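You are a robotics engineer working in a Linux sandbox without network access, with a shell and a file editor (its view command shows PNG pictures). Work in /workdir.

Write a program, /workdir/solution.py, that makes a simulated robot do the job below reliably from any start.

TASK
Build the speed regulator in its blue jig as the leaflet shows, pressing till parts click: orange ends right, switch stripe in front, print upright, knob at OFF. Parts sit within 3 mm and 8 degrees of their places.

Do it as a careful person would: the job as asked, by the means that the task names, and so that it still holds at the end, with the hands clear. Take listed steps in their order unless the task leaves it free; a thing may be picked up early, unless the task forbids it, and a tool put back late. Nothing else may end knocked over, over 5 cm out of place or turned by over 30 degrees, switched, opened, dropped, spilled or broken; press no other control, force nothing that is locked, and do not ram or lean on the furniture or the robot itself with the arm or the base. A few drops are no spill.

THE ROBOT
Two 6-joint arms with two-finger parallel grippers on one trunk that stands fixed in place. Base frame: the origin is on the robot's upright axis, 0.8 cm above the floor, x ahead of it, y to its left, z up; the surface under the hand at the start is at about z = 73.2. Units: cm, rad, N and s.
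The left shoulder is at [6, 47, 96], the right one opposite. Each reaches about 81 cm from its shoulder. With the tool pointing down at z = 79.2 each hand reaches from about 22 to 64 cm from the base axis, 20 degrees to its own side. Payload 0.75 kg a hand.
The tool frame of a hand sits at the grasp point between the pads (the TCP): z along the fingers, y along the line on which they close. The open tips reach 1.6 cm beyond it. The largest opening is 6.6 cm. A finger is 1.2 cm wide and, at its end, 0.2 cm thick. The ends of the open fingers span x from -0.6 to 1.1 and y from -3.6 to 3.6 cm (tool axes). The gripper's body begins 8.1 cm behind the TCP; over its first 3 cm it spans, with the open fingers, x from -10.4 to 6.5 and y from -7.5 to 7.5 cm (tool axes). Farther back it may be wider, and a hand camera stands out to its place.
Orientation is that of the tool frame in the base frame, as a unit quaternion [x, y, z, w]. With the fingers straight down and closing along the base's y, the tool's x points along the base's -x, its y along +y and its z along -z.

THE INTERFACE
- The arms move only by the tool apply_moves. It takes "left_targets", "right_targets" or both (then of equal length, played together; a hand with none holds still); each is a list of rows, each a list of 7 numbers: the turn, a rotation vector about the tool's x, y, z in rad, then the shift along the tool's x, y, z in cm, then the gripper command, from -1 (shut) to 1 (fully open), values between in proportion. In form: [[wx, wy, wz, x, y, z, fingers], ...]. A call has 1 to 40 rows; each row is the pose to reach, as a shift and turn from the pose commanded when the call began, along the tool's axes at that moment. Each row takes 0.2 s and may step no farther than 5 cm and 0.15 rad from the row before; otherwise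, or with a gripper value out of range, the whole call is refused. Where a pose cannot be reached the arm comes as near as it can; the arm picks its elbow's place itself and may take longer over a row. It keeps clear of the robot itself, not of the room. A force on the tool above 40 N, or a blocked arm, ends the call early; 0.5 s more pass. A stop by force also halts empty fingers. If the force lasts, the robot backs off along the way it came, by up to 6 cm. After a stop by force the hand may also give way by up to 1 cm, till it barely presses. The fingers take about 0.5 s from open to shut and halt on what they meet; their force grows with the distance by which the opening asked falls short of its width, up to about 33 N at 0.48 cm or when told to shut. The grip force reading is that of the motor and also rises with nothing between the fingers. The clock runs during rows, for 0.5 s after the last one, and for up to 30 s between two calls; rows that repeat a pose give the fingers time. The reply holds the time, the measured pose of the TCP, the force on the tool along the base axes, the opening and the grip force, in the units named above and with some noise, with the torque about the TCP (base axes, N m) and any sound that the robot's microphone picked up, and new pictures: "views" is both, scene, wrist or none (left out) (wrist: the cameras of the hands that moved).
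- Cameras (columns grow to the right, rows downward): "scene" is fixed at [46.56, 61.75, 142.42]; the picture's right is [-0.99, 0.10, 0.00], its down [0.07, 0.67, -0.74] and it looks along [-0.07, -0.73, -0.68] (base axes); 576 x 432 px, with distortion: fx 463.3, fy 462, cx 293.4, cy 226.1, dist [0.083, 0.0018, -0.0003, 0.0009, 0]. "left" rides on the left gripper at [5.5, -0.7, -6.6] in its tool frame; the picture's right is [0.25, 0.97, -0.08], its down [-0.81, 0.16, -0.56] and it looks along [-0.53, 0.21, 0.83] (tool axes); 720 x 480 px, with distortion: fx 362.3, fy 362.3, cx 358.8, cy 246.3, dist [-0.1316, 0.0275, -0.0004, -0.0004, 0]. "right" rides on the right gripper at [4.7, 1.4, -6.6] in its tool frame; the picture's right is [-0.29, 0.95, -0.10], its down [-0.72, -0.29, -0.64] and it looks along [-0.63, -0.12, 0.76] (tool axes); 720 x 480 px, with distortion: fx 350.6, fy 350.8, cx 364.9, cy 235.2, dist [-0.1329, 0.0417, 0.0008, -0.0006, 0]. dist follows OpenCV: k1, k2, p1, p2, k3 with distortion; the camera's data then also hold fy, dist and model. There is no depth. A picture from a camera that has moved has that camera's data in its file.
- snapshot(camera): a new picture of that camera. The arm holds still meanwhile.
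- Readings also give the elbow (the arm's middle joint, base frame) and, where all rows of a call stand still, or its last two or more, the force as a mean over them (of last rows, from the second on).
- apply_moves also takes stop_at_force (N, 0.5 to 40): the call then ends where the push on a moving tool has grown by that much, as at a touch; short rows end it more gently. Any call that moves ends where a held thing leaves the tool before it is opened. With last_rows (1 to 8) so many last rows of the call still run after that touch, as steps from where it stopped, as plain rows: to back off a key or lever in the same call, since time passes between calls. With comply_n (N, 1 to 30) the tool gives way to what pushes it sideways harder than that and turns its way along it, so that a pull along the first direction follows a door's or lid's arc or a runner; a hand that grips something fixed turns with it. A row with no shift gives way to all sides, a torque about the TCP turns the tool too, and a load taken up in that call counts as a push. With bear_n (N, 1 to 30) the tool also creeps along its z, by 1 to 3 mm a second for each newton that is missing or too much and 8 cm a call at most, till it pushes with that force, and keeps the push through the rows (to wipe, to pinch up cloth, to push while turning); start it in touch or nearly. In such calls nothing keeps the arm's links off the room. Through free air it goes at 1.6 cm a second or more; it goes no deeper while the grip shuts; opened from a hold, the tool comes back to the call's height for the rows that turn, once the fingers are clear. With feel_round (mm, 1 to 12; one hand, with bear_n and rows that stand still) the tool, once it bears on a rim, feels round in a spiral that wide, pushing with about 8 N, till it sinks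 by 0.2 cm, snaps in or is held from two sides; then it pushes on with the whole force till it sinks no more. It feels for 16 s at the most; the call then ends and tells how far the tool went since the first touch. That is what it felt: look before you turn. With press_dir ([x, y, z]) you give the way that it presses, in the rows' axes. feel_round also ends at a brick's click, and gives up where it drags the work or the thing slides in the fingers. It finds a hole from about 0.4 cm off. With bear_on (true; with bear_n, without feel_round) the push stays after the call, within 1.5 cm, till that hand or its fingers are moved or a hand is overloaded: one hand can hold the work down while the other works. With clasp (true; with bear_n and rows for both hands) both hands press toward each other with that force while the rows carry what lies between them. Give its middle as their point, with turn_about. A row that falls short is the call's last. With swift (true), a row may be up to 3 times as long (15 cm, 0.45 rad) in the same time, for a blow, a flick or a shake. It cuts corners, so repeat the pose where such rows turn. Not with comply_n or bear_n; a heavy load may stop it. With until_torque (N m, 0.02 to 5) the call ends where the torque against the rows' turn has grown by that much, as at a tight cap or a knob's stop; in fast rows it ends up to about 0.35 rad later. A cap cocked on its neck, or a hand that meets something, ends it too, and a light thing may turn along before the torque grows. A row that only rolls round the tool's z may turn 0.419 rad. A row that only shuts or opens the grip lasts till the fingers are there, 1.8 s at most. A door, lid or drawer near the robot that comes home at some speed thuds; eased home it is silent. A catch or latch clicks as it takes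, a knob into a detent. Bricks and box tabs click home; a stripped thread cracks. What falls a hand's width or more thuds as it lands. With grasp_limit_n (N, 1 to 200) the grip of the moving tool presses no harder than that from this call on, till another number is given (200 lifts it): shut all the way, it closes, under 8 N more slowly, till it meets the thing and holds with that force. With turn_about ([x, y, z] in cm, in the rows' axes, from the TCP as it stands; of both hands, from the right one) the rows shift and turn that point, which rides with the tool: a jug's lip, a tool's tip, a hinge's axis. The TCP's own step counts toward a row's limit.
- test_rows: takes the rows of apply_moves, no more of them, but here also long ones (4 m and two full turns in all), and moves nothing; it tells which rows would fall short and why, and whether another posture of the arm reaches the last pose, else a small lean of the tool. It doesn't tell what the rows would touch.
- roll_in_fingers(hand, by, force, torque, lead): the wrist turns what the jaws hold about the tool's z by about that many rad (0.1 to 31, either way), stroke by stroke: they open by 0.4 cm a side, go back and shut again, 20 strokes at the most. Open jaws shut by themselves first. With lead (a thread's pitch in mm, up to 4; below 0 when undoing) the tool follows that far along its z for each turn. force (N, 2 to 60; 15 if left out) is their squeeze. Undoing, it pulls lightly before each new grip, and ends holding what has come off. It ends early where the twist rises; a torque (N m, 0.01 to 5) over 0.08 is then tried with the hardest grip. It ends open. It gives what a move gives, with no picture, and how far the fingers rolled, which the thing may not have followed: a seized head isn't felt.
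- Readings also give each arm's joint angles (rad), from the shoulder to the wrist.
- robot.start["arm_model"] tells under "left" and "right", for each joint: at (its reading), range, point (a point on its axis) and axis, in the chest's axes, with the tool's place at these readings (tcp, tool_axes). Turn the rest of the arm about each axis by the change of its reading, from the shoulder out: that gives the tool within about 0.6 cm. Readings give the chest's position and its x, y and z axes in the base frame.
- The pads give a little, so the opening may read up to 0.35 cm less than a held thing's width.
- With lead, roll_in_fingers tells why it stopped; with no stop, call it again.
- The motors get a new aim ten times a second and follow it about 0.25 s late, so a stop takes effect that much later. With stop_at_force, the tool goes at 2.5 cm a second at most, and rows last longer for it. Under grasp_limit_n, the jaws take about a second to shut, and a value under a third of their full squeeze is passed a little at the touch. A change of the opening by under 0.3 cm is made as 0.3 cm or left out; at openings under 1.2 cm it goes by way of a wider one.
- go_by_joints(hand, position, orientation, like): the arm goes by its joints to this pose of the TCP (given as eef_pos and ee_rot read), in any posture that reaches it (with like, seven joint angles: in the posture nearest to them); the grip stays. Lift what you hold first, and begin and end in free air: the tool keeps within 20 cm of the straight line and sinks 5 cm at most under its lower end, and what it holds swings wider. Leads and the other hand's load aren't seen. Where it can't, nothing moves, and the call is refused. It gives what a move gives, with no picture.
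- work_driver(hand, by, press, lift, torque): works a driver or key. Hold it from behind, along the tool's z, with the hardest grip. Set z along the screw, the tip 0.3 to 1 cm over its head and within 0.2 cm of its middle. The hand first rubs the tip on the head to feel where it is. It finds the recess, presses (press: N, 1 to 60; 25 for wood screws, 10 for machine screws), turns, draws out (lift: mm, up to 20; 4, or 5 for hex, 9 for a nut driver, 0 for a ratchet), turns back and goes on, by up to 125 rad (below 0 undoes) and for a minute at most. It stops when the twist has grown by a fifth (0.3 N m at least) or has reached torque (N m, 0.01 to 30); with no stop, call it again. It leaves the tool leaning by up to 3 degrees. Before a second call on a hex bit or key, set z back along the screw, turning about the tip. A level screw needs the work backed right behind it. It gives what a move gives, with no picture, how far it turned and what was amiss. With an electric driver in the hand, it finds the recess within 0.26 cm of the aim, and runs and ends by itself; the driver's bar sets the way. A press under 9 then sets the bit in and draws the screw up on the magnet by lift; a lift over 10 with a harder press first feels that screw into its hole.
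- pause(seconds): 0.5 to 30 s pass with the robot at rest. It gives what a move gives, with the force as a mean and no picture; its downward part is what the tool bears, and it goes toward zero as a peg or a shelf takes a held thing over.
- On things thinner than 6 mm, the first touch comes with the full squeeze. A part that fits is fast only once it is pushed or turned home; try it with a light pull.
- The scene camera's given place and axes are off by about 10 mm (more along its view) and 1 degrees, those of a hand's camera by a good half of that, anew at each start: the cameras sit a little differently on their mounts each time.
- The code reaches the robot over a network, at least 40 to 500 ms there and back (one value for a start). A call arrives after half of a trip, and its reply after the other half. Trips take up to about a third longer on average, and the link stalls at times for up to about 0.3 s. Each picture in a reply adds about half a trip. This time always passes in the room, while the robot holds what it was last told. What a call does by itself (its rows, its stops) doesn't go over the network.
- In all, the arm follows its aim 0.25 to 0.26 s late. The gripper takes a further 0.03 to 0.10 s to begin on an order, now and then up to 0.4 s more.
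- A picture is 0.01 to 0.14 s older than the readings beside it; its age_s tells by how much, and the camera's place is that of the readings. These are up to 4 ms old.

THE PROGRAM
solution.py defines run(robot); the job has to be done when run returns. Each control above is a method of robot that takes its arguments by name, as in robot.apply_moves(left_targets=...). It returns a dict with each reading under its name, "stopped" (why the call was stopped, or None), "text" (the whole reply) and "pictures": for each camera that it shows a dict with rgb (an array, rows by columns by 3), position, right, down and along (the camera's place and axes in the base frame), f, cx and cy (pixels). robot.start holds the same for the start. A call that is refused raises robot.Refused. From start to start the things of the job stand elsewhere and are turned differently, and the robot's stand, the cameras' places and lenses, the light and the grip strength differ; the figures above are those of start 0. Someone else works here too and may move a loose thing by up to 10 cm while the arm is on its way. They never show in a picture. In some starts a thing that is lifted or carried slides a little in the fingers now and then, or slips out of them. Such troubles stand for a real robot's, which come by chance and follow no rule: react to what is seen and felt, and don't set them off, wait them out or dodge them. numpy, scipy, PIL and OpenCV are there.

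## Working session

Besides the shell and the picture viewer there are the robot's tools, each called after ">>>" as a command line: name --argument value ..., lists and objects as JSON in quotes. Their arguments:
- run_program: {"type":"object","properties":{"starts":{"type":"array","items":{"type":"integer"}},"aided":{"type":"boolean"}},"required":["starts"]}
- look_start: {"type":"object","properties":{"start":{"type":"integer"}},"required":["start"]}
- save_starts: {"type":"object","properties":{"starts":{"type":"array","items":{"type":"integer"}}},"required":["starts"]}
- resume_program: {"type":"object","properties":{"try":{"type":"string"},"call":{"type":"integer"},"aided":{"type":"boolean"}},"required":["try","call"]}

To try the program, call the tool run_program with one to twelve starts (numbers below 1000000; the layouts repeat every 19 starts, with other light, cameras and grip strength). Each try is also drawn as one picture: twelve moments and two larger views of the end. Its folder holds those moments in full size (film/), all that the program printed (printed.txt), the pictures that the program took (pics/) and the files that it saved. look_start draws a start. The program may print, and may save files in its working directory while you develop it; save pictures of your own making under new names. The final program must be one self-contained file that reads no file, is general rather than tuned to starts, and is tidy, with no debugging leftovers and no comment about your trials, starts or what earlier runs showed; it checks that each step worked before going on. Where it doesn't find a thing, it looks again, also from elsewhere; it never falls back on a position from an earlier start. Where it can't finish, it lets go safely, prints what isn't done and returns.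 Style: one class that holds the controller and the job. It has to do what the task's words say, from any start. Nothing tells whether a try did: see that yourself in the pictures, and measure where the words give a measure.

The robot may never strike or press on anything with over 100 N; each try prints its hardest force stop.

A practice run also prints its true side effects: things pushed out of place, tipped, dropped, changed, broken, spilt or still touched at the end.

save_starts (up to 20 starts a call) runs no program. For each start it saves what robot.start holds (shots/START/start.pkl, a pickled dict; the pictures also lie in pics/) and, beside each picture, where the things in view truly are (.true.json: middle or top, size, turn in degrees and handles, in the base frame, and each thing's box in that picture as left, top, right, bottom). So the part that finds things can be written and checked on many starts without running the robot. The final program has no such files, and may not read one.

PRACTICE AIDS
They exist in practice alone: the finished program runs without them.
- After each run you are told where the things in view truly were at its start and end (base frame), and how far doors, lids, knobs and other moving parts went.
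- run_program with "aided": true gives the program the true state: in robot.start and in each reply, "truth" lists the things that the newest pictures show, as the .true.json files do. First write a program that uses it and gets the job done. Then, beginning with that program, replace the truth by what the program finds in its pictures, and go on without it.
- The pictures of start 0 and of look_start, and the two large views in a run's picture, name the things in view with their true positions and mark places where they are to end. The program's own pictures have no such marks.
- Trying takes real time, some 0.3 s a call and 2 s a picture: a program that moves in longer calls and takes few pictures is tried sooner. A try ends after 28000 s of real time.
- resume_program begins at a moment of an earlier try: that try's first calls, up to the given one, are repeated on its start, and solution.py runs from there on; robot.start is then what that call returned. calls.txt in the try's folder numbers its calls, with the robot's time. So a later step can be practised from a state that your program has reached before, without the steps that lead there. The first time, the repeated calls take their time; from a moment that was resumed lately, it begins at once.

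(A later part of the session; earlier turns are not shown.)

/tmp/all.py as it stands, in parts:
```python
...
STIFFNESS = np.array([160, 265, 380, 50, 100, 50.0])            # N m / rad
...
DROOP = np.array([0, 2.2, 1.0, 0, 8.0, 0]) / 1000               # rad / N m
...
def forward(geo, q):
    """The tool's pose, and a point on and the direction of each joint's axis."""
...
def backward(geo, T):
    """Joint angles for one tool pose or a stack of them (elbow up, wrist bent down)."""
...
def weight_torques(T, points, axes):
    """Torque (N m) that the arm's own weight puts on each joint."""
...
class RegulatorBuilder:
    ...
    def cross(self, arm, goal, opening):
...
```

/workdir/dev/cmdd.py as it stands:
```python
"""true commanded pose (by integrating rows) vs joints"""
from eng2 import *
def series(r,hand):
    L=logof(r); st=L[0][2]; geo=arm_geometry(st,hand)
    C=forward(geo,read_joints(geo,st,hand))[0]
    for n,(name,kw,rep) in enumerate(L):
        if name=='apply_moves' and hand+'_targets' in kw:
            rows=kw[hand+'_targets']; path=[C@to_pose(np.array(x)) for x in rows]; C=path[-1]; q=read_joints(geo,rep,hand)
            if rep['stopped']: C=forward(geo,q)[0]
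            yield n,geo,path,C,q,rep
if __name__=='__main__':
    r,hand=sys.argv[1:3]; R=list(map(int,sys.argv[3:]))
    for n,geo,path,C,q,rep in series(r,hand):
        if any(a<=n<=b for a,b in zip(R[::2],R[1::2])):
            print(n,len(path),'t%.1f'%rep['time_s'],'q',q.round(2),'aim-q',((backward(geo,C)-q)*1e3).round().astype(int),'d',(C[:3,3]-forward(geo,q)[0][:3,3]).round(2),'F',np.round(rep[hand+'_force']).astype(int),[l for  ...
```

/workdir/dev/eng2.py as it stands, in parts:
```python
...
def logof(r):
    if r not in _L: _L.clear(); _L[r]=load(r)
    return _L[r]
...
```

>>> run_program --starts '[27,19,26]' --aided true

```text
start 27: the program ran to its end; ended at 658 s after 328 calls; force stops 0; side effects: none; picture: runs/021_start27/film.png
truly, at the start (base frame, cm): regulator backplate middle [65.4, 14.5, 76.6], turned -105.0 degrees; circuit board middle [47.7, 19.3, 75.4], turned -121.0 degrees; yellow capacitor middle [37.4, -3.9, 75.3], turned -141.0 degrees; red capacitor middle [52.9, -31.2, 75.4], turned -96.0 degrees; blue capacitor middle [51.2, -38.1, 75.5], turned 96.0 degrees; rotary switch middle [38.1, -21.7, 76.5], turned -86.0 degrees; regulator cover middle [54.7, -23.6, 75.7], turned -105.0 degrees; regulator knob middle [41.9, -12.5, 75.4], turned -92.0 degrees
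truly, at the end (base frame, cm): regulator backplate middle [54.3, -4.9, 76.3], turned -98.0 degrees; circuit board middle [54.4, -4.9, 77.1], turned -98.0 degrees; yellow capacitor middle [54.9, -1.2, 77.2], turned -97.0 degrees; regulator cover middle [54.3, -4.9, 77.9], turned -98.0 degrees; regulator knob middle [54.4, -4.9, 80.1], turned -99.0 degrees
real 525 cpu 50 clicks 6

start 19: the program ran to its end; ended at 704 s after 324 calls; force stops 0; side effects: none; picture: runs/021_start19/film.png
truly, at the start (base frame, cm): regulator backplate middle [60.2, 21.3, 75.2], turned 80.0 degrees; circuit board middle [56.5, -15.7, 74.1], turned -116.0 degrees; yellow capacitor middle [34.0, -6.1, 74.0], turned -88.0 degrees; red capacitor middle [38.5, -13.0, 74.1], turned 60.0 degrees; blue capacitor middle [46.4, -32.3, 74.2], turned -65.0 degrees; rotary switch middle [37.7, -20.7, 75.2], turned -95.0 degrees; regulator cover middle [40.8, 21.1, 74.4], turned 73.0 degrees; regulator knob middle [48.1, -10.0, 74.1], turned -79.0 degrees
truly, at the end (base frame, cm): regulator backplate middle [52.0, 3.1, 75.0], turned -94.0 degrees; rotary switch middle [52.0, 3.1, 77.1], turned -94.0 degrees; regulator cover middle [52.0, 3.1, 76.5], turned -94.0 degrees; regulator knob middle [52.0, 3.1, 78.8], turned -101.0 degrees
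real 544 cpu 52 clicks 6

start 26: the program ran to its end; ended at 535 s after 284 calls; force stops 0; side effects: none; picture: runs/021_start26/film.png
truly, at the start (base frame, cm): regulator backplate middle [64.0, 11.6, 76.8], turned -90.0 degrees; circuit board middle [47.9, 10.5, 75.8], turned -74.0 degrees; yellow capacitor middle [37.9, -22.9, 75.7], turned 60.0 degrees; red capacitor middle [48.8, -36.6, 75.8], turned -136.0 degrees; blue capacitor middle [51.9, -18.0, 75.9], turned -68.0 degrees; rotary switch middle [34.8, -34.9, 76.9], turned -83.0 degrees; regulator cover middle [62.4, -25.5, 76.1], turned -113.0 degrees; regulator knob middle [42.9, -22.4, 75.8], turned -111.0 degrees
truly, at the end (base frame, cm): regulator backplate middle [51.7, -8.6, 76.7], turned -104.0 degrees; circuit board middle [51.7, -8.6, 77.5], turned -104.0 degrees; regulator cover middle [51.7, -8.6, 78.3], turned -104.0 degrees; regulator knob middle [51.7, -8.6, 80.5], turned -101.0 degrees
real 438 cpu 52 clicks 6
```

```bash
cd /workdir && for r in 021_start27 021_start19 021_start26; do echo == $r; grep 'SLID\|DROP\|BLOCK\|press\|CHECK\|PUSH\| find\|stopped' runs/$r/trace.txt | cut -c1-150; done;  grep -v '\.track\|\.find' runs/021_start19/trace.txt | sed -n '/PLAN knob/,$p'
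```

```text
== 021_start27
43   DROPPED backplate
45  find backplate True ('[-.0 .0 30.0][32.69 17.79 -.00]', 1)
71    !! stopped in row 4 (right hand): the held thing left the tool; the commanded pose is now the measured one {} w 0.0
71   DROPPED backplate
74  find backplate True ('[.0 .0 -59.8][33.21 7.47 -.00]', 1)
90   descend x2 BLOCKED [.23 .14 .44]
95   descend x2 BLOCKED [.38 -.20 .45]
127   press False 11/-.05 15/-.04 16/-.04 [.1 -.0 .1][-.01 .06 .05] [-4 -3 15]
132  CHECK backplate None False [.4 .5 .2][-.05 .02 .02]
171   press False 6/-.57 13/-.60 16/-.59 [-.3 -.3 .2][.03 .12 -.04] [-5 -5 14]
176  CHECK board None False [-.3 -.1 .4][.01 .04 -.01]
198   press True 10/-.14 [-.4 -.1 .1][.06 -.09 .04] [-3 -2 9]
203  CHECK yellow capacitor None True [.1 1.7 .1][-.05 -.01 .04]
221   press True 10/-.02 14/-.14 [-.1 .2 .1][-.05 .02 -.08] [-2 -3 14]
226  CHECK red capacitor None True [-.4 .1 -.7][-.04 .04 -.07]
246   press True 8/.00 9/.00 14/-.13 [-.2 -.3 .0][.12 -.10 .00] [-3 -2 13]
251  CHECK blue capacitor None True [-.6 -.5 -.2][.05 -.05 -.03]
269   press False 14/-.03 16/-.02 [-.0 .4 -.2][-.05 .13 .06] [-0 -2 16]
271   press True 21/-.00 23/-.09 [-.1 .2 -.2][.01 .08 -.03] [-0 0 23]
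276  CHECK switch None True [2.7 2.8 -.3][-.09 .09 .02]
296   press False 14/-.00 15/-.04 16/-.02 [.2 .8 .1][-.08 .13 .19] [-6 -4 14]
297   press True 19/-.08 [.1 .6 -.0][-.03 .09 .10] [-5 -2 18]
302  CHECK cover None True [-.0 .0 .2][-.02 -.01 .12]
321   press False 13/-.04 14/-.04 18/-.03 [.1 .5 -.1][-.08 .13 .08] [4 3 18]
322   press True 19/-.11 [.0 .3 -.1][-.02 .09 -.03] [-1 -1 19]
327  CHECK knob None True [-.4 -.2 .1][-.04 .05 -.05]
== 021_start19
63   press False 12/-.01 18/-.02 [-.0 -.1 -.1][.07 .03 -.05] [1 -0 18]
68  CHECK backplate None False [-.2 -.3 .0][.05 .06 -.05]
98   press False 14/-.02 17/-.01 [.0 .5 -.0][-.05 .09 -.00] [-1 0 16]
103  CHECK board None False [-.7 .2 .0][-.01 -.02 .00]
122   press True 14/-.15 [.0 .6 .1][-.10 -.02 -.09] [2 -1 13]
127  CHECK yellow capacitor None True [-.0 .6 .0][-.08 -.01 -.09]
165   press True 10/-.00 12/-.08 [.1 -.0 -.1][.05 -.02 -.05] [-3 3 11]
170  CHECK red capacitor None True [.1 -.2 .2][-.01 -.03 -.03]
208   press True 13/-.02 12/-.03 15/-.04 16/-.08 [.4 -.2 -.1][.10 .08 -.05] [-1 2 16]
213  CHECK blue capacitor None True [.8 -.4 -.1][.04 .04 -.07]
258   press True 10/.00 10/-.11 [-.2 -.0 -.2][.06 -.01 -.04] [-5 3 9]
263  CHECK switch None True [1.4 -1.4 -.9][.10 .01 -.07]
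285   press False 12/-.02 16/-.06 [.1 -.5 -.1][.10 .07 .14] [-4 3 16]
287   press True 16/.01 22/-.09 [.1 -.1 -.0][.08 .02 .05] [-4 2 21]
292  CHECK cover None True [-.2 -.1 .0][.04 .03 .11]
318   press True 8/-.93 10/-1.11 10/-1.22 12/-1.28 [.1 .2 .1][-.01 .13 -.14] [-0 2 12]
323  CHECK knob None True [-.6 .8 -5.3][.01 .04 -.14]
== 021_start26
59   press False 14/-.03 16/-.04 [.3 .2 .3][-.04 .06 -.04] [2 -1 16]
64  CHECK backplate None False [.2 .2 .2][-.05 -.02 .03]
101   press False 13/-.05 13/-.05 17/-.06 [.7 .9 -.2][-.31 .27 .73] [-1 -2 17]
111   press False 16/-.08 [.6 .2 -.1][-.06 .09 -.08] [5 3 15]
116  CHECK board None False [.2 -.0 .0][.00 -.02 -.02]
137   press True 12/-.15 [-.0 .1 .2][-.08 .03 -.04] [-4 -5 10]
142  CHECK yellow capacitor None True [1.2 1.1 .2][-.08 .05 .01]
170   press True 13/-.03 13/-.04 15/-.13 [.1 .3 .2][-.05 .05 -.04] [2 0 15]
175  CHECK red capacitor None True [1.0 -.3 .3][-.00 .02 -.04]
207   press False 14/-.03 16/-.03 [.5 .2 -.2][-.08 .06 .08] [3 0 16]
208   press True 19/-.11 [.2 -.0 -.3][-.03 -.00 -.03] [-5 -4 18]
213  CHECK blue capacitor None True [-.5 .0 .0][-.01 -.05 -.05]
231   press True 12/.01 17/-.16 [.3 .1 .0][.00 .01 -.07] [6 3 16]
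236  CHECK switch None True [-.3 .2 .1][-.01 -.01 -.06]
252   press True 13/-.05 [.1 .2 .1][-.05 .05 .14] [4 2 12]
257  CHECK cover None True [.3 .1 .0][.02 .08 .12]
278   press True 13/-.02 11/-.01 17/-.13 [.0 .2 .2][-.12 .01 -.02] [4 3 16]
283  CHECK knob None True [-2.2 -3.1 2.5][-.03 .03 -.09]
292 PLAN knob [-.0 .1 -76.3][48.05 -10.07 .00] right cost 3.4 w 2.8 lean 24 seat
295   track knob True 0.98 0.84 1.00 [-.5 .9 -1.8][-.05 -.08 -.06]
297   track knob True 0.85 0.85 1.00 [-.1 .2 -.3][-.01 -.02 -.08]
298   descend x1  [-.00 .01 -.06]
299     nudge tipz 0.56 [.09 -.09 -.34] F [-3 -2 1] w 4.18
300     grip tipz 0.63  F [-2 -1 1] w 2.68
301   load 0.82 [-.5 -.5 .0][.07 -.07 -.13] -> [-.3 -.4 -.0][.06 -.05 -.02] 
305   load [.0 .0 1.0]
312   descend x7  [.07 .00 -.07]
313   load [.0 .0 1.0]
314     nudge [.8 .9 .0][-.34 .36 1.14] [.31 .30 -.33] F [-1 -1 9] w 2.68
318    !! None {'heard': 'snap'} w 2.64
318   press True 8/-.93 10/-1.11 10/-1.22 12/-1.28 [.1 .2 .1][-.01 .13 -.14] [-0 2 12]
320     grip [.0 .3 .0][.02 .04 -.37]  F [5 6 -1] w 3.74
323   track knob True 0.99 0.91 1.00 [-.6 .8 -6.6][.01 -.10 .03]
323  CHECK knob None True [-.6 .8 -5.3][.01 .04 -.14]
```

```bash
cd /workdir/dev && export OMP_NUM_THREADS=1 OPENBLAS_NUM_THREADS=1 && python3 cmdd.py 021_start19 right 296 300 304 320 | cut -c1-150; python3 cmdd.py 021_start26 right 90 111 | cut -c1-150; cd ..; grep -h nudge runs/021*/trace.txt | cut -c1-100;  awk '$1>=22 && $1<=128' runs/021_start27/trace.txt | grep -v '\.track\|\.find' | cut -c1-130
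```

```text
296 7 t639.6 q [0.67 0.72 1.53 0.27 0.52 2.62] aim-q [  1  10   1 -10 -11  12] d [ 0.01 -0.08 -0.52] F [-3 -3  2] []
298 8 t642.8 q [0.67 0.77 1.52 0.28 0.48 2.6 ] aim-q [ -6   8   4   3 -14  -8] d [ 0.18 -0.34 -0.47] F [-3 -1  2] []
299 3 t644.1 q [0.67 0.77 1.52 0.28 0.47 2.59] aim-q [ -3   8   5  -1 -14  -3] d [ 0.09 -0.25 -0.47] F [-3 -2  1] []
300 4 t646.0 q [0.67 0.77 1.52 0.28 0.46 2.59] aim-q [-3  7  6 -2 -5 -1] d [-0.08 -0.33 -0.53] F [-2 -1  1] []
304 19 t661.4 q [ 0.85  1.09  0.61 -0.07  1.03 -2.97] aim-q [ 2  4  4 -1 -3 -6] d [-0.14  0.02 -0.37] F [-6 -6  0] []
306 8 t664.9 q [ 0.85  1.11  0.61 -0.06  1.01 -2.98] aim-q [ -1  -1  21  -7 -15   9] d [ 0.03 -0.27 -0.56] F [-4 -4  1] []
307 9 t667.4 q [ 0.85  1.11  0.61 -0.08  1.   -2.96] aim-q [  0  -4  19  -2 -14   3] d [-0.09 -0.1  -0.34] F [-6 -5  1] []
308 9 t670.0 q [ 0.85  1.11  0.61 -0.07  1.01 -2.97] aim-q [  0   0  22  -8 -16   8] d [-0.03 -0.26 -0.69] F [0 0 1] []
309 9 t672.6 q [ 0.85  1.12  0.59 -0.07  1.02 -2.97] aim-q [ -3  -8  35  -7 -32   8] d [ 0.16 -0.27 -0.52] F [-4 -5  0] []
310 8 t674.9 q [ 0.85  1.11  0.62 -0.07  1.   -2.97] aim-q [ -4  -3  19  -3 -20   8] d [ 0.18 -0.22 -0.37] F [-4 -4  1] []
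311 9 t677.5 q [ 0.85  1.1   0.64 -0.07  0.98 -2.97] aim-q [-1 10 -3 -4  0  7] d [ 0.02 -0.13 -0.57] F [-2 -2  1] []
312 8 t679.8 q [ 0.85  1.12  0.59 -0.07  1.02 -2.97] aim-q [ -1  -9  33  -6 -25  12] d [-0.01 -0.2  -0.44] F [-4 -4  1] []
314 8 t683.1 q [ 0.85  1.12  0.6  -0.07  0.98 -2.97] aim-q [ -1  11  32  -4 -19   9] d [-0.3  -0.49 -1.76] F [-1 -1  9] []
315 3 t684.5 q [ 0.85  1.13  0.61 -0.07  0.97 -2.96] aim-q [  0   9  27  -5 -11   4] d [-0.33 -0.5  -1.5 ] F [-4 -3  6] []
316 3 t685.9 q [ 0.85  1.13  0.62 -0.07  0.96 -2.96] aim-q [ 0 18 23 -2  0  4] d [-0.53 -0.7  -2.08] F [-1 -1 10] []
317 3 t687.2 q [ 0.85  1.13  0.62 -0.07  0.97 -2.97] aim-q [ 0 25 25 -5  2  6] d [-0.65 -0.87 -2.62] F [-3 -2  9] []
318 3 t688.6 q [ 0.85  1.13  0.62 -0.07  0.97 -2.97] aim-q [ 0 33 27 -4  3 11] d [-0.83 -1.01 -3.21] F [ 0  2 12] ['heard: snap']
319 4 t690.2 q [ 0.85  1.13  0.63 -0.07  0.96 -2.97] aim-q [  1 -22   8  -2  -9   3] d [0.18 0.28 1.26] F [-1 -2  0] []
320 4 t692.0 q [ 0.85  1.13  0.64 -0.07  0.95 -2.97] aim-q [  1 -21  -4  -4   1   4] d [0.26 0.33 1.59] F [ 5  6 -1] []
90 4 t195.3 q [ 1.09  0.83  1.24 -0.01  1.05  0.02] aim-q [ 3  8  7  6 -3  0] d [-0.38 -0.17 -0.61] F [1 2 4] []
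92 4 t197.1 q [ 1.09  0.81  1.23 -0.01  1.08  0.02] aim-q [  2 -37  -6   6  -2  -2] d [0.15 0.84 2.13] F [ 2  3 -2] []
93 16 t201.1 q [ 0.67  0.92  0.93 -0.    1.27 -0.67] aim-q [-5  5 -1  6 -5 -3] d [ 0.14 -0.08 -0.25] F [-4 -3  1] []
95 8 t203.9 q [ 0.67  0.94  0.91 -0.01  1.25 -0.66] aim-q [ 1  5  5  2 -6 -1] d [-0.13  0.01 -0.43] F [-2 -3  0] []
96 8 t206.1 q [ 0.67  0.95  0.91 -0.    1.26 -0.67] aim-q [  3  -1  17  -1 -14   2] d [-0.21 -0.01 -0.43] F [-2 -1  1] []
98 7 t208.7 q [ 0.67  0.95  0.91 -0.01  1.23 -0.67] aim-q [  2  14  19   1 -17  -2] d [-0.45 -0.19 -1.37] F [ 0  0 10] []
99 3 t209.9 q [ 0.67  0.95  0.93 -0.01  1.22 -0.67] aim-q [ 2 27  8  1 -2 -2] d [-0.6  -0.31 -1.75] F [-3 -2 13] []
100 3 t211.1 q [ 0.67  0.95  0.93 -0.01  1.22 -0.67] aim-q [ 2 33 10  1 -2 -2] d [-0.74 -0.42 -2.18] F [-1 -1 13] []
101 3 t212.3 q [ 0.67  0.95  0.93 -0.01  1.22 -0.67] aim-q [ 1 39 12  3 -1 -3] d [-0.9  -0.54 -2.6 ] F [-1 -2 17] []
102 4 t213.8 q [ 0.67  0.95  0.92 -0.01  1.22 -0.67] aim-q [  0 -21   6   2  -8  -4] d [0.22 0.21 1.05] F [5 4 3] []
103 4 t215.2 q [ 0.67  0.93  0.91 -0.    1.26 -0.67] aim-q [ -1 -42  -2  -2  -6  -2] d [0.62 0.4  2.49] F [-1 -1 -2] []
105 8 t217.9 q [ 0.67  0.96  0.89 -0.01  1.28 -0.68] aim-q [ 2  6 11 -4 -9  5] d [-0.2  -0.1  -0.64] F [1 1 2] []
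106 8 t220.1 q [ 0.67  0.96  0.88 -0.    1.29 -0.67] aim-q [  3   2  17  -4 -11   2] d [-0.27 -0.12 -0.58] F [1 2 1] []
107 8 t222.3 q [ 0.67  0.96  0.9  -0.01  1.28 -0.68] aim-q [ 2  5  6 -3 -5  1] d [-0.16 -0.02 -0.45] F [0 0 1] []
108 8 t224.6 q [ 0.67  0.96  0.89 -0.    1.28 -0.68] aim-q [ 2  6  7 -4 -3  3] d [-0.21 -0.1  -0.53] F [2 0 1] []
110 7 t227.1 q [ 0.67  0.97  0.9  -0.01  1.25 -0.68] aim-q [ 2 10  5 -3 -3  2] d [-0.24 -0.12 -0.72] F [1 1 2] []
111 3 t228.3 q [ 0.67  0.97  0.9  -0.01  1.24 -0.67] aim-q [ 2 23  8  0  1  0] d [-0.58 -0.33 -1.52] F [ 5  3 15] []
30     nudge tipz 1.49 [-.03 .04 -.33] F [-6 4 2] w 6.59
38     nudge z 0.05 [-.08 .06 -.58] F [-0 2 8] w 5.51
48     nudge tipz 0.53 [.03 -.08 -.31] F [-1 3 2] w 6.59
61     nudge [.1 .0 .1][.03 .01 -.03] [-.03 -.05 -1.18] F [-0 1 2] w 5.51
75     nudge tipz 0.91 [.10 .02 -.25] F [-3 -1 2] w 3.59
96     nudge [-.1 .6 -.2][-.02 .03 .01] [.05 -.00 -1.57] F [-3 -2 4] w 2.09
112     nudge tipz 0.58 [.04 -.00 -.60] F [-4 5 2] w 3.4
121     nudge [.2 .4 -.2][-.07 .06 .06] [-.10 -.11 -.59] F [-3 3 6] w 1.88
134     nudge tipz 0.56 [-.02 .01 -.41] F [-0 0 2] w 3.38
141     nudge z 0.01 [.02 -.10 -.32] F [-0 -2 4] w 1.88
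153     nudge tipz 0.66 [-.04 .07 -.34] F [-1 3 1] w 3.38
163     nudge [.2 -.0 -.0][.09 .00 .04] [-.02 -.12 -.67] F [1 1 4] w 1.88
177     nudge tipz 1.05 [-.06 -.04 -.51] F [0 0 2] w 2.49
184     nudge z 0.01 [-.01 -.07 -.51] F [-0 -1 12] w 0.99
194     nudge tipz 0.70 [.08 -.14 -.52] F [-0 -0 1] w 3.38
204     nudge [.2 -.2 .0][.11 .08 .04] [.05 -.16 -.79] F [-2 3 2] w 1.88
220     nudge tipz 0.67 [.09 -.12 -.19] F [1 1 1] w 3.36
227     nudge z 0.02 [.04 .01 -.84] F [-1 -2 9] w 1.88
238     nudge tipz 0.80 [-.02 -.12 -.38] F [-1 3 2] w 3.38
256     nudge [-.5 .1 -.2][.02 -.11 .07] [-.07 -.04 -.58] F [-7 7 6] w 1.88
270     nudge tipz 0.95 [.01 -.05 -.47] F [-2 3 2] w 6.57
283     nudge [.4 -.3 .1][.05 .06 .20] [.03 -.09 -.74] F [1 -0 8] w 5.47
299     nudge tipz 0.56 [.09 -.09 -.34] F [-3 -2 1] w 4.18
314     nudge [.8 .9 .0][-.34 .36 1.14] [.31 .30 -.33] F [-1 -1 9] w 2.68
30     nudge tipz 2.60 [.04 -.03 -.18] F [-2 2 2] w 2.0
37     nudge z 0.04 [-.01 -.04 -.16] F [-2 6 4] w 0.51
48     nudge tipz 0.20 [.02 .02 -.42] F [1 2 2] w 6.59
57     nudge [.2 .0 .3][-.02 .05 .00] [.05 .04 -1.06] F [2 1 4] w 5.51
72     nudge tipz 0.65 [.02 .01 -.30] F [-2 2 1] w 3.59
79     nudge z 0.00 [.01 .04 -.46] F [-1 2 8] w 2.08
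89     nudge tipz 0.62 [.02 -.00 -.40] F [1 2 1] w 3.62
98     nudge [.4 .6 -.2][-.28 .27 .77] [.25 .20 -.49] F [0 -0 10] w 2.08
110     nudge [.4 .2 -.0][-.06 .03 -.01] [.02 .02 -1.23] F [1 1 2] w 2.08
122     nudge tipz 0.64 [.01 -.01 -.50] F [1 1 1] w 3.38
136     nudge [.1 .1 -.1][-.10 .02 .11] [.02 .06 -.66] F [1 0 2] w 1.89
148     nudge tipz 0.65 [-.14 -.03 -.38] F [-1 0 1] w 3.38
167     nudge [.1 .2 .2][-.08 .01 .09] [-.01 .02 -.73] F [-2 -2 4] w 1.89
181     nudge tipz 1.11 [.01 -.01 -.34] F [1 0 1] w 2.48
188     nudge z -0.02 [-.08 .02 -.61] F [-0 -2 10] w 0.97
197     nudge tipz 0.66 [-.04 -.06 -.50] F [0 -0 1] w 3.38
205     nudge [.3 .1 -.2][-.06 .01 .11] [.02 .03 -.56] F [-4 -4 6] w 1.89
220     nudge tipz 0.57 [-.01 -.02 -.47] F [2 1 2] w 3.38
229     nudge [.3 .0 .1][-.03 .00 .09] [.05 .05 -.56] F [2 0 7] w 1.89
242     nudge tipz 0.85 [-.08 -.02 -.31] F [-1 -0 1] w 6.59
251     nudge [.2 .1 .2][-.04 .04 .19] [.06 .06 -.60] F [-1 -1 5] w 5.48
264     nudge tipz 0.47 [-.08 .01 -.33] F [0 1 2] w 4.19
275     nudge [-.0 .4 -.1][-.17 .02 .10] [.07 .17 -1.47] F [1 0 9] w 2.65
31     nudge tipz 2.04 [-.18 .10 -.62] F [-7 3 3] w 1.99
38     nudge z 0.57 [-.01 -.00 -.00] F [2 -1 1] w 0.53
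42     nudge z 0.54 [.05 .01 -.02] F [-0 4 19] w 0.16
51     nudge tipz 0.20 [-.09 .07 -.50] F [1 0 2] w 6.55
58     nudge z 0.01 [.01 -.02 -.55] F [-0 -0 6] w 5.5
68     nudge tipz 0.47 [.21 .27 -.36] F [1 1 2] w 6.6
83     nudge tipz 0.52 [.06 -.03 -.23] F [-4 -6 2] w 6.57
100     nudge z -0.02 [.01 .17 -.50] F [-1 -4 5] w 5.47
111     nudge tipz 0.34 [-.05 -.03 -.45] F [-3 -6 2] w 6.58
124     nudge [-.0 -.1 -.0][-.01 .04 .08] [-.05 -.04 -.88] F [0 -0 2] w 5.5
140     nudge tipz 0.65 [-.04 -.07 -.36] F [2 0 2] w 3.6
147     nudge z -0.03 [.03 -.01 -.50] F [-2 4 5] w 2.08
158     nudge tipz 0.66 [-.01 .00 -.40] F [2 1 1] w 3.61
168     nudge [-.3 -.3 .3][-.07 -.06 .55] [-.03 .05 -.73] F [-5 -6 8] w 2.08
183     nudge tipz 0.85 [.01 .05 -.46] F [-1 -2 2] w 3.38
197     nudge [-.3 -.2 -.1][.06 -.14 .18] [.14 .12 -.53] F [-2 -2 2] w 1.88
209     nudge tipz 0.78 [.07 .01 -.43] F [-3 -0 2] w 3.38
219     nudge [-.2 -.1 .2][.00 .07 .06] [-.05 -.02 -.78] F [-1 -2 5] w 1.88
233     nudge tipz 0.73 [.00 -.04 -.36] F [0 -0 0] w 3.38
243     nudge [-.0 -.0 .0][.09 -.06 .13] [.07 .08 -.66] F [-6 -5 7] w 1.88
258     nudge tipz 0.67 [-.03 -.05 -.54] F [0 -0 2] w 3.38
267     nudge [-.0 .1 -.2][-.05 .10 .08] [.11 .02 -.67] F [-0 -0 2] w 1.88
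282     nudge tipz 0.90 [.00 .01 -.38] F [1 0 2] w 6.58
293     nudge [.2 .7 .1][-.06 .10 .21] [.03 .07 -.74] F [2 1 8] w 5.47
308     nudge tipz 0.55 [.01 -.07 -.28] F [2 1 1] w 4.19
318     nudge [.3 .3 -.1][-.08 .10 .11] [.12 .06 -1.42] F [-1 0 3] w 2.67
22   marks knob 0.99 turned
22   marks switch 0.76 turned
22 survey level 74.64 jig [-.0 -.0 -98.0][54.44 -4.43 74.64] leaflet [71.01 -21.75 -1.47]
22 PLAN backplate [-.0 .0 -104.1][65.34 15.20 1.23] left cost 8.3 w 0.6 lean 20 stop [.0 .0 -90.0][32.91 7.50 74.64]
25   track backpl True 0.84 0.72 1.00 [.2 -.0 -.2][.01 .01 -.02]
27   track backpl True 0.81 0.83 0.74 [.2 -.0 -.1][.05 .02 -.01]
30   descend x3  [.13 -.06 .26]
31     nudge tipz 2.04 [-.18 .10 -.62] F [-7 3 3] w 1.99
32     grip tipz 2.10  F [-2 1 2] w 0.53
33   load 0.81 [.0 -.3 .1][-.00 -.01 -.02] -> [.0 -.2 .0][-.00 -.01 -.01] 
36   load 0.82 [-.0 -.5 .2][.01 .01 .01] -> [-.0 -.4 .2][.01 .01 .02] 
37   descend x1  [-.02 .02 .04]
38     nudge z 0.57 [-.01 -.00 -.00] F [2 -1 1] w 0.53
40   load 0.74 [.1 -.2 .1][.01 .01 .01] -> [.1 -.2 .1][.00 .01 .01] 
41   descend x1  [.08 -.08 .04]
42     nudge z 0.54 [.05 .01 -.02] F [-0 4 19] w 0.16
43   DROPPED backplate
45  find backplate True ('[-.0 .0 30.0][32.69 17.79 -.00]', 1)
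45 PLAN backplate [-.0 .0 30.0][32.69 17.79 -.00] left cost 5.9 w 5.6 lean 4 stop [.0 .0 -60.0][32.91 7.50 74.58]
47   track backpl True 0.82 0.88 1.00 [-.0 .3 .0][.00 -.00 .02]
49   track backpl True 0.78 0.89 1.00 [-.2 .1 .1][.01 .00 .01]
50   descend x1  [.07 -.01 .06]
51     nudge tipz 0.20 [-.09 .07 -.50] F [1 0 2] w 6.55
52     grip tipz 0.19  F [0 0 1] w 5.5
53   load 0.74 [-.1 .1 -.2][-.02 -.01 .02] -> [-.1 .1 -.2][-.01 -.00 .00] 
56   load 0.73 [-.1 -.0 -.0][-.01 -.00 .02] -> [-.1 -.0 -.0][-.00 -.00 .01] 
57   descend x1  [.10 -.06 .06]
58     nudge z 0.01 [.01 -.02 -.55] F [-0 -0 6] w 5.5
60     grip z 0.04  F [-1 1 -2] w 6.6
61 PLAN backplate [-.2 -.0 -59.9][33.02 7.42 .01] right cost 3.4 w 5.6 lean 24 seat
64   track backpl True 0.71 0.90 1.00 [-.1 .2 .1][-.13 .02 .04]
66   track backpl True 0.73 0.90 1.00 [.2 .2 .1][.01 -.00 .03]
67   descend x1  [-.07 .11 .03]
68     nudge tipz 0.47 [.21 .27 -.36] F [1 1 2] w 6.6
69     grip tipz 0.47  F [0 -0 0] w 5.5
70   load 0.70 [-.3 .1 -.1][-.00 -.01 .07] -> [-.3 .1 -.1][.00 -.01 .02] 
71    !! stopped in row 4 (right hand): the held thing left the tool; the commanded pose is now the measured one {} w 0.0
71   DROPPED backplate
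74  find backplate True ('[.0 .0 -59.8][33.21 7.47 -.00]', 1)
74 PLAN backplate [.0 .0 -59.8][33.21 7.47 -.00] right cost 3.4 w 5.6 lean 24 seat
77   track backpl True 0.69 0.90 1.00 [-.0 .1 .1][-.06 .01 .02]
79   track backpl True 0.74 0.90 1.00 [.1 .0 .1][.01 .03 .02]
82   descend x3  [.03 .03 -.05]
83     nudge tipz 0.52 [.06 -.03 -.23] F [-4 -6 2] w 6.57
84     grip tipz 0.52  F [-4 -6 1] w 5.5
85   load 0.69 [.2 -.0 .2][.05 -.00 .04] -> [.2 -.0 .2][.05 -.00 .01] 
88   load 0.70 [.0 .1 .0][.00 -.00 .03] -> [.0 .0 .0][.00 -.00 .01] 
90   descend x2 BLOCKED [.23 .14 .44]
93   load 0.70 [.0 .1 -.0][.00 .00 .02] -> [.0 .1 -.0][.00 -.00 .01] 
95   descend x2 BLOCKED [.38 -.20 .45]
98   load 0.72 [-.3 -9.3 -.3][-.05 -.00 -.25] -> [-.3 -9.3 -.3][-.05 -.00 -.23] 
99   descend x1  [.03 .11 -.02]
100     nudge z -0.02 [.01 .17 -.50] F [-1 -4 5] w 5.47
102     grip z -0.08  F [2 1 -0] w 6.58
103 PLAN backplate [.1 .2 -89.9][37.95 7.78 -.02] right cost 3.5 w 5.6 lean 24 seat
105   track jig None 0.43 0.75 0.04 [.3 -.1 .1][.02 -.06 -.01]
105   track backpl True 0.72 0.91 1.00 [.2 -.2 -.1][-.06 -.01 .01]
107   track backpl True 0.74 0.89 1.00 [.2 -.0 -.0][.01 .03 .00]
110   descend x3  [-.15 -.04 -.02]
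111     nudge tipz 0.34 [-.05 -.03 -.45] F [-3 -6 2] w 6.58
112     grip tipz 0.34  F [-3 -5 1] w 5.5
113   load 0.70 [.4 -.1 -.3][.01 .00 .02] -> [.3 -.1 -.3][.01 .00 .01] 
116   load 0.68 [.1 .1 -.0][-.00 .00 .02] -> [.1 .1 -.0][.00 -.00 .01] 
122   descend x6  [.08 .05 -.09]
123   load 0.67 [.0 -.0 .0][-.00 .00 .01] -> [-.0 -.0 .0][-.00 -.00 .00] 
124     nudge [-.0 -.1 -.0][-.01 .04 .08] [-.05 -.04 -.88] F [0 -0 2] w 5.5
127   press False 11/-.05 15/-.04 16/-.04 [.1 -.0 .1][-.01 .06 .05] [-4 -3 15]
```

```bash
cd /workdir/dev && export OMP_NUM_THREADS=1 OPENBLAS_NUM_THREADS=1 && python3 cmdd.py 021_start27 left 30 44 | cut -c1-170; python3 cmdd.py 021_start27 right 66 100 | cut -c1-170; python3 - <<'E'
from eng2 import *
L=logof('021_start27')
for n in (35,36,37,38,39,40,41,42,85,88,93,98):
    r=L[n][2]; h='left' if n<60 else 'right'; print(n,L[n][0],r.get(h+'_eef_pos'),r.get(h+'_grasp_force'),[(t['centre'],t['yaw'],t['tilt'],t['foot_top_z']) for t in r.get('truth',[]) if 'back' in t['name']])
print(np.array(L[38][1]['left_targets']))
E
```

```text
30 9 t78.3 q [ 0.45  1.1   0.7  -0.07  0.95 -2.82] aim-q [  3  10  -4 -21   7   8] d [-0.09  0.24 -0.55] F [ 1 -1  2] []
31 4 t79.8 q [ 0.45  1.11  0.7  -0.07  0.95 -2.82] aim-q [  3  13  -5 -21  -4   9] d [ 0.07  0.16 -0.6 ] F [-7  3  3] []
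32 4 t81.5 q [ 0.45  1.11  0.7  -0.08  0.95 -2.81] aim-q [  0  13  -5 -14  -2   2] d [ 0.04  0.23 -0.65] F [-2  1  2] []
34 4 t83.3 q [ 0.45  1.08  0.7  -0.07  0.97 -2.82] aim-q [  2 -40 -12 -16   7   5] d [ 0.73 -0.22  3.07] F [ 2 -2 -2] []
35 20 t88.0 q [ 1.07  0.48  1.91 -0.54  0.61 -1.56] aim-q [ 7 20  4 -6  0 10] d [-0.42  0.31 -0.95] F [1 0 1] []
37 8 t90.7 q [ 1.08  0.52  1.92 -0.57  0.58 -1.52] aim-q [ 5 20  5 -2 -3  4] d [-0.42  0.34 -0.98] F [ 1 -1  2] []
38 5 t91.8 q [ 1.08  0.52  1.92 -0.57  0.58 -1.52] aim-q [  4  41   4 -18 -21  24] d [-0.43  0.35 -1.81] F [ 2 -1  1] []
39 25 t97.4 q [1.03 0.78 1.34 0.   1.36 0.07] aim-q [  0  36   9   1 -27   8] d [-0.26  0.39 -1.94] F [ 1 -1  2] []
41 8 t100.1 q [1.03 0.8  1.34 0.   1.32 0.07] aim-q [  4  38   8  -3 -23   2] d [-0.41  0.44 -1.99] F [-1  1  5] []
42 5 t101.8 q [ 1.03  0.8   1.34 -0.    1.32  0.07] aim-q [  5  55   6  -2 -38   2] d [-0.47  0.45 -2.82] F [ 0  4 19] []
43 11 t104.7 q [ 0.98  0.66  1.57 -0.02  1.24  0.02] aim-q [  1  35  11  -1 -29   7] d [-0.29  0.4  -1.76] F [-1  0  3] []
44 15 t108.5 q [ 0.96  0.1   1.74 -0.08  1.22  1.08] aim-q [  2 -14  29  -6 -31  13] d [-0.1   0.17 -0.27] F [ 2 -3  0] []
67 8 t151.6 q [0.97 1.03 0.93 0.43 1.07 1.8 ] aim-q [  3  -1  10  14 -20 -12] d [-0.21  0.3  -0.1 ] F [-4 -5  2] []
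68 3 t152.8 q [0.97 1.04 0.93 0.44 1.05 1.79] aim-q [ 3 -1 10 13 -3 -5] d [-0.41  0.05 -0.15] F [1 1 2] []
69 4 t154.5 q [0.97 1.04 0.93 0.44 1.05 1.79] aim-q [ 3 -1 10 13 -3 -5] d [-0.41  0.05 -0.15] F [0 0 0] []
71 4 t156.9 q [0.97 1.   0.95 0.43 1.07 1.81] aim-q [0 0 0 0 0 0] d [0. 0. 0.] F [ 1  0 -1] ['stopped in row 4 (right hand): the held thing left the tool; the commanded p
72 27 t163.1 q [ 0.18 -0.36  2.17  0.    1.35  0.17] aim-q [ 16  -2 -14 -24   1  17] d [ 0.37 -0.01  0.45] F [ 1  0 -3] []
76 24 t177.0 q [0.94 0.88 0.99 0.4  1.18 1.81] aim-q [  2  26 -26   2   8   8] d [-0.02  0.26 -0.72] F [-4 -6  0] []
78 7 t179.5 q [0.97 1.01 0.92 0.43 1.11 1.82] aim-q [  3  18 -15  -3  -3   5] d [-0.    0.18 -0.63] F [-4 -5  2] []
80 8 t182.1 q [0.97 1.03 0.92 0.43 1.07 1.8 ] aim-q [ 3 15 -8  1 -4  1] d [-0.13  0.1  -0.65] F [-4 -6  1] []
81 8 t184.3 q [0.97 1.03 0.93 0.43 1.07 1.8 ] aim-q [  1  17 -12   1  -6  -4] d [ 0.03  0.14 -0.62] F [-4 -6  1] []
82 8 t186.6 q [0.97 1.03 0.92 0.43 1.07 1.81] aim-q [ 1 13 -5  4 -7 -7] d [-0.07  0.09 -0.58] F [-4 -5  1] []
83 3 t187.8 q [0.97 1.04 0.92 0.43 1.07 1.8 ] aim-q [  2  14  -4   5 -11  -8] d [-0.13  0.12 -0.7 ] F [-4 -6  2] []
84 4 t189.5 q [0.97 1.04 0.92 0.43 1.07 1.8 ] aim-q [  3  14  -3   4 -11  -8] d [-0.14  0.1  -0.7 ] F [-4 -6  1] []
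86 4 t191.4 q [0.97 1.02 0.92 0.42 1.1  1.82] aim-q [  0 -36   8   2   4   0] d [0.14 0.32 1.93] F [ 2  3 -3] []
87 16 t195.3 q [0.61 1.05 0.79 0.35 1.08 2.17] aim-q [  0  20 -17 -12  -2   7] d [ 0.19 -0.08 -0.79] F [-3 -2  1] []
89 8 t198.1 q [0.62 1.09 0.75 0.34 1.07 2.18] aim-q [ 3 11 -4 -9 -5  0] d [-0.02  0.02 -0.55] F [-4 -4  0] []
90 9 t200.5 q [0.61 1.07 0.77 0.34 1.06 2.17] aim-q [  4  18  -6 -12   3   0] d [-0.23 -0.1  -0.98] F [2 2 1] []
91 40 t209.3 q [ 1.05  0.83  1.15 -0.43  1.02 -1.76] aim-q [  3 -28   8  -9  -5  -3] d [0.07 0.28 1.43] F [ 4  7 -2] []
92 4 t210.7 q [ 1.07  0.88  1.17 -0.48  0.96 -1.83] aim-q [ 1 16  8 -3 -6 -3] d [-0.24 -0.33 -1.11] F [1 3 1] []
94 8 t213.4 q [ 1.07  0.9   1.17 -0.48  0.93 -1.83] aim-q [-1 26  1 -3 -5  2] d [-0.14 -0.42 -1.5 ] F [-1  0  6] []
95 8 t215.7 q [ 1.06  0.9   1.17 -0.49  0.94 -1.83] aim-q [  4  33   2   2 -11   8] d [-0.52 -0.25 -1.94] F [-4 -5 12] []
96 40 t224.5 q [0.96 0.9  0.98 0.21 0.99 1.94] aim-q [-2 14 -5  0 -3 11] d [ 0.11 -0.08 -0.66] F [-2 -1  1] []
97 8 t226.7 q [0.95 0.97 1.01 0.31 0.88 2.34] aim-q [-1 23  3 -1 -3  1] d [-0.23 -0.44 -1.51] F [1 0 2] []
99 9 t229.7 q [0.92 0.93 1.18 0.58 0.67 2.06] aim-q [  4  17   1   2 -13  -3] d [-0.22 -0.04 -1.  ] F [-4 -6  5] []
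100 5 t231.4 q [0.92 0.94 1.17 0.59 0.66 2.05] aim-q [  3  20   4  -1 -13  -4] d [-0.23 -0.21 -1.27] F [-1 -4  5] []
35 apply_moves [32.08, 11.66, 79.22] 32.6 [([33.4, 7.3, 77.7], -90.0, 1, [76.8, 78.5])]
36 snapshot None None [([33.3, 7.3, 77.6], -90.0, 1, [76.8, 78.5])]
37 apply_moves [31.69, 11.66, 77.48] 33.1 [([32.9, 7.3, 75.9], -91.0, 0, [75.1, 76.7])]
38 apply_moves [31.68, 11.66, 77.48] 32.9 [([32.9, 7.3, 75.9], -91.0, 0, [75.1, 76.7])]
39 apply_moves [28.57, 8.85, 78.56] 33.0 [([32.7, 12.3, 77.2], 29.0, 0, [76.4, 78.0])]
40 snapshot None None [([32.7, 12.3, 77.2], 29.0, 0, [76.4, 78.0])]
41 apply_moves [28.86, 8.65, 77.27] 32.6 [([32.9, 12.1, 75.5], 30.0, 2, [74.5, 76.5])]
42 apply_moves [28.91, 8.66, 77.25] 33.3 [([32.9, 12.1, 75.4], 30.0, 0, [74.5, 76.2])]
85 snapshot None None [([33.3, 7.2, 75.4], -60.0, 0, [74.6, 76.2])]
88 snapshot None None [([54.1, -5.1, 78.8], -99.0, 1, [77.9, 79.7])]
93 snapshot None None [([40.5, -0.2, 77.6], 179.0, 1, [76.7, 78.5])]
98 snapshot None None [([37.8, 6.9, 76.3], -91.0, 10, [74.5, 78.0])]
[[ 0.    -0.    -0.    -0.073 -0.01   0.193 -1.   ]
 [ 0.    -0.    -0.    -0.147 -0.021  0.385 -1.   ]
 [ 0.    -0.    -0.    -0.222 -0.033  0.577 -1.   ]
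 [ 0.    -0.001 -0.    -0.299 -0.045  0.769 -1.   ]
 [ 0.    -0.001 -0.    -0.299 -0.045  0.769 -1.   ]]
```

```bash
cd /workdir/dev && export OMP_NUM_THREADS=1 OPENBLAS_NUM_THREADS=1 && cat > /tmp/c.py <<'E'
import sys; sys.path.insert(0,'/workdir/dev')
from cmdd import *
r,hand=sys.argv[1:3]; R=list(map(int,sys.argv[3:]))
L=logof(r)
for n,geo,path,C,q,rep in series(r,hand):
    if any(a<=n<=b for a,b in zip(R[::2],R[1::2])):
        T,p,a=forward(geo,q); F=np.array(rep[hand+'_force']); M=np.array(rep[hand+'_wrist_torque'])
        tau=-(np.cross(a,T[:3,3]-p)@F/100+a@M)
        qs=backward(geo,np.array(path)); lead=(qs[-1]-q)*1e3; fr=tau/STIFFNESS*1e3
        res=lead-fr+DROOP*weight_torques(T,p,a)*1e3
        J=np.vstack([np.cross(a,T[:3,3]-p).T,a.T*100]); e=J@res/1e3
        f=lambda v:'['+' '.join('%3.0f'%x for x in v)+']'
        print(n,'move',f((qs[-1]-qs[0])*1e3),'lead',f(lead),'fric',f(fr),'resid',f(res),'cart mm/10, mrad',f(e[:3]*100),f(e[3:]*10))
E
python3 /tmp/c.py 021_start19 right 296 314;  python3 /tmp/c.py 021_start27 right 60 69 76 90; python3 /tmp/c.py 021_start26 right 93 110
```

```text
296 move [ 13 123 -59   5 -66  15] lead [  1  10   1 -10 -11  12] fric [  1   1  -3   3  -7   1] resid [  1  26   6 -13  -2  10] cart mm/10, mrad [-50 -51 -165] [-25  21  -1]
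298 move [ -9  26 -24  13 -23 -15] lead [ -6   8   4   3 -14  -8] fric [ -4   2  -1  -1  -4   0] resid [ -2  23   8   4  -8  -9] cart mm/10, mrad [-43 -47 -144] [-15  16   2]
299 move [ -0   4  -0   2  -3  -2] lead [ -3   8   5  -1 -14  -3] fric [ -1  -1  -3   1  -7   0] resid [ -2  26  11  -2  -6  -3] cart mm/10, mrad [-58 -65 -172] [-22  22   1]
300 move [  0   0   0   0   0   0] lead [ -3   7   6  -2  -5  -1] fric [ -1   1  -1  -0  -4  -0] resid [ -2  23  10  -2   0  -1] cart mm/10, mrad [-60 -62 -159] [-22  25   1]
302 move [  0 -22   2 -11  19  13] lead [ -5 -34  13  -6  -0   1] fric [  4  -1   3   0   8  -1] resid [ -9 -16  13  -6  -7   2] cart mm/10, mrad [ 32 -46  54] [  2 -11  -8]
303 move [128 207 -525 -232 319 -3758] lead [  2   5   5  -6  -8  -4] fric [ -0  -1  -4  -0 -10  -0] resid [  3  26  12  -6   4  -4] cart mm/10, mrad [-59 -49 -211] [-35  24   9]
304 move [ 54 193 -388 -90 186 -1733] lead [  2   4   4  -1  -3  -6] fric [ -3  -3  -4  -5 -14  -1] resid [  5  28  11   4  13  -5] cart mm/10, mrad [-85 -38 -239] [-38  36   8]
306 move [ -9  14  28 -12 -36  12] lead [ -1  -1  21  -7 -15   9] fric [  0  -1  -3  -0 -10   0] resid [ -1  20  27  -7  -3   8] cart mm/10, mrad [-41 -78 -232] [-35  26  -8]
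307 move [ -4  28  15  -6 -19   5] lead [  0  -4  19  -2 -14   3] fric [ -4  -2  -4  -3 -13   0] resid [  4  19  27   1   1   3] cart mm/10, mrad [-82 -48 -228] [-33  32   2]
308 move [ -4  30  14  -5 -18   5] lead [ -0   0  22  -8 -16   8] fric [ -1   2   1  -1  -1   0] resid [  1  19  25  -7 -13   8] cart mm/10, mrad [-34 -48 -207] [-25  17  -5]
309 move [ -5  31  14  -7 -18   6] lead [ -3  -8  35  -7 -32   8] fric [  1  -4  -4   1 -12   0] resid [ -4  16  43  -8 -19   7] cart mm/10, mrad [-26 -92 -254] [-33  23  -9]
310 move [ -9  62  11 -12 -35  12] lead [ -4  -3  19  -3 -20   8] fric [ -1  -1  -3  -1 -10  -0] resid [ -3  19  26  -2  -7   8] cart mm/10, mrad [-32 -69 -216] [-26  25 -10]
311 move [ -5  32  11  -5 -17   6] lead [ -1  10  -3  -4   0   7] fric [ -1   0  -1  -1  -5  -0] resid [  0  31   2  -2   7   7] cart mm/10, mrad [-38 -49 -218] [-29  27  -7]
312 move [ -9  14  28 -12 -36  12] lead [ -1  -9  33  -6 -25  12] fric [ -1   0  -2  -2 -10   0] resid [  1  12  39  -4 -14  12] cart mm/10, mrad [-51 -59 -212] [-26  24  -8]
314 move [ -0  19  10  -1 -29   2] lead [ -1  11  32  -4 -19   9] fric [  2  22   8   3   3  -0] resid [ -3   9  28  -7 -20   9] cart mm/10, mrad [ -3 -51 -151] [-14   8  -9]
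63 move [748 1235 -1202 439 -167 1647] lead [  1  -1   7  18  -3  -4] fric [ -3  -4  -5   3 -12   0] resid [  4  22  15  15  10  -5] cart mm/10, mrad [-95 -40 -167] [-27  38   8]
65 move [ 31  89 -29  22 -68  -7] lead [  4   4  -1  17 -11  -9] fric [ -4  -4  -5   3 -13   0] resid [  8  28   7  14   3  -9] cart mm/10, mrad [-100 -24 -177] [-21  29  13]
67 move [  9  22 -24   5 -19 -10] lead [  3  -1  10  14 -20 -12] fric [ -5  -1  -4   0 -14  -0] resid [  8  20  17  14  -6 -12] cart mm/10, mrad [-101 -27 -157] [-16  24  12]
68 move [  0   4  -1   1  -3  -2] lead [  3  -1  10  13  -3  -5] fric [  2   4   2  -2   3  -0] resid [  1  14  10  15  -6  -5] cart mm/10, mrad [-49 -21 -106] [ -8  20  -2]
69 move [  0   0   0   0   0   0] lead [  3  -1  10  13  -3  -5] fric [  1   0  -0   0  -1  -1] resid [  2  18  13  13  -1  -5] cart mm/10, mrad [-66 -39 -140] [-17  24   1]
76 move [740 1262 -1199 424 -167 1637] lead [  2  26 -26   2   8   8] fric [ -2  -3  -5   5 -13   0] resid [  4  48 -17  -3  21   8] cart mm/10, mrad [-54 -33 -233] [-43  32   6]
78 move [ 27 100 -54  16 -59   3] lead [  3  18 -15  -3  -3   5] fric [ -4  -1  -4  -1 -14  -0] resid [  7  38  -8  -3  11   6] cart mm/10, mrad [-76 -35 -208] [-35  24   7]
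80 move [  9  22 -24  12 -19 -10] lead [  3  15  -8   1  -4   1] fric [ -3  -3  -5   3 -14   0] resid [  6  38  -0  -2  10   1] cart mm/10, mrad [-83 -61 -228] [-39  26  10]
81 move [  9  67 -23   5 -28 -18] lead [  1  17 -12   1  -6  -4] fric [ -4  -3  -5   2 -14   0] resid [  5  40  -3  -2   8  -4] cart mm/10, mrad [-74 -55 -227] [-35  23  13]
82 move [  9  67 -24  12 -28 -18] lead [  1  13  -5   4  -7  -7] fric [ -5  -3  -5   1 -13   0] resid [  6  36   3   2   7  -8] cart mm/10, mrad [-88 -54 -220] [-33  25  15]
83 move [ -0   3  -0   1  -3  -1] lead [  2  14  -4   5 -11  -8] fric [ -2  -1  -4   2 -14   0] resid [  5  35   4   2   3  -8] cart mm/10, mrad [-78 -54 -217] [-31  23  13]
84 move [  0   0   0   0   0   0] lead [  3  14  -3   4 -11  -8] fric [ -3  -4  -5   5 -15   0] resid [  5  37   6  -1   5  -8] cart mm/10, mrad [-86 -69 -242] [-38  24  15]
86 move [  0 -18  16  -4  16   9] lead [  0 -36   8   2   4   0] fric [  3  -3   1   2   9   0] resid [ -2 -14  10  -0  -5  -0] cart mm/10, mrad [ 18  -1  55] [  7  -6  -4]
87 move [-360 108 -142 -71 -39 346] lead [  0  20 -17 -12  -2   7] fric [ -2   0  -2  -1  -7  -0] resid [  3  40 -12 -11   6   7] cart mm/10, mrad [-43 -28 -221] [-28  25   1]
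89 move [  4  19  24  12 -21 -17] lead [  3  11  -4  -9  -5   0] fric [ -0  -4  -4   4 -12   0] resid [  3  35   3 -13   7  -0] cart mm/10, mrad [-73 -50 -238] [-35  29   9]
90 move [  3  28  11   8 -17 -12] lead [  4  18  -6 -12   3  -0] fric [ -1   4   2  -3   4   0] resid [  4  33  -5 -10   1  -1] cart mm/10, mrad [-48 -19 -200] [-24  18   8]
93 move [-429 177 -299   7 164 -698] lead [ -5   5  -1   6  -5  -3] fric [ -0  -1  -3  -1 -10  -0] resid [ -4  25   5   6   5  -3] cart mm/10, mrad [-40 -48 -157] [-17  31  -4]
95 move [  9  17  24  -5 -34   4] lead [  1   5   5   2  -6  -1] fric [  3  -2  -2   3  -6   0] resid [ -2  26  10  -0   1  -1] cart mm/10, mrad [-50 -53 -181] [-24  29  -1]
96 move [  9  62  24 -12 -35  12] lead [  3  -1  17  -1 -14   2] fric [ -0   0  -1  -0  -4   0] resid [  3  18  21  -1 -10   2] cart mm/10, mrad [-63 -32 -165] [-19  23   2]
98 move [  0  18   6   0 -24   0] lead [  2  14  19   1 -17  -2] fric [  2  20   7   5  -1  -2] resid [ -0  13  16  -4 -15  -1] cart mm/10, mrad [-23 -28 -121] [-12   8   2]
99 move [  0   3   1   0   0   0] lead [  2  27   8   1  -2  -2] fric [  0  26   8   2  -4   0] resid [  2  20   4  -1   2  -2] cart mm/10, mrad [-43 -24 -126] [-17  20   4]
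100 move [  0   3   1   0   0   0] lead [  2  33  10   1  -2  -2] fric [  0  27   9   4  -2   0] resid [  2  25   5  -3   1  -2] cart mm/10, mrad [-47 -31 -157] [-22  22   5]
101 move [  0   3   1   0   0   0] lead [  1  39  12   3  -1  -3] fric [  4  36  12   9  -1  -0] resid [ -3  22   4  -7   0  -2] cart mm/10, mrad [-20 -52 -139] [-21  17   2]
102 move [ -2 -60  -9   1  -4  -1] lead [ -0 -21   6   2  -8  -4] fric [ -0  10   7   2  12  -1] resid [ -0 -12   3   1 -19  -3] cart mm/10, mrad [ 39  32  63] [ 18 -22   2]
103 move [ -0 -14  -7   0  21  -0] lead [ -1 -42  -2  -2  -6  -2] fric [  1  -5  -2   0  -2  -1] resid [ -1 -18   4  -3  -4  -1] cart mm/10, mrad [ 25   5  90] [  9 -15   1]
105 move [  9  17  23  -9 -34  12] lead [  2   6  11  -4  -9   5] fric [ -1   4   2  -1   2   0] resid [  3  21  12  -3 -11   5] cart mm/10, mrad [-41 -20 -153] [-16  15  -1]
106 move [  9  62  24 -12 -35  12] lead [  3   2  17  -4 -11   2] fric [ -2   4   2  -3   3  -0] resid [  5  17  18  -2 -13   2] cart mm/10, mrad [-55 -13 -150] [-15  16   4]
107 move [  9  62  24 -12 -35  12] lead [  2   5   6  -3  -5   1] fric [ -2   1   0  -3  -1   0] resid [  5  23   9  -0  -4   1] cart mm/10, mrad [-58 -12 -156] [-17  22   3]
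108 move [  9  62  24 -12 -35  12] lead [  2   6   7  -4  -3   3] fric [  3   3   2   2   3   0] resid [ -1  22   8  -6  -6   2] cart mm/10, mrad [-27 -41 -149] [-20  16  -1]
110 move [  0  18   7  -0 -24   0] lead [  2  10   5  -3  -3   2] fric [ -0   6   2   1   1   0] resid [  2  24   6  -3  -4   2] cart mm/10, mrad [-43 -29 -154] [-19  19   1]
```

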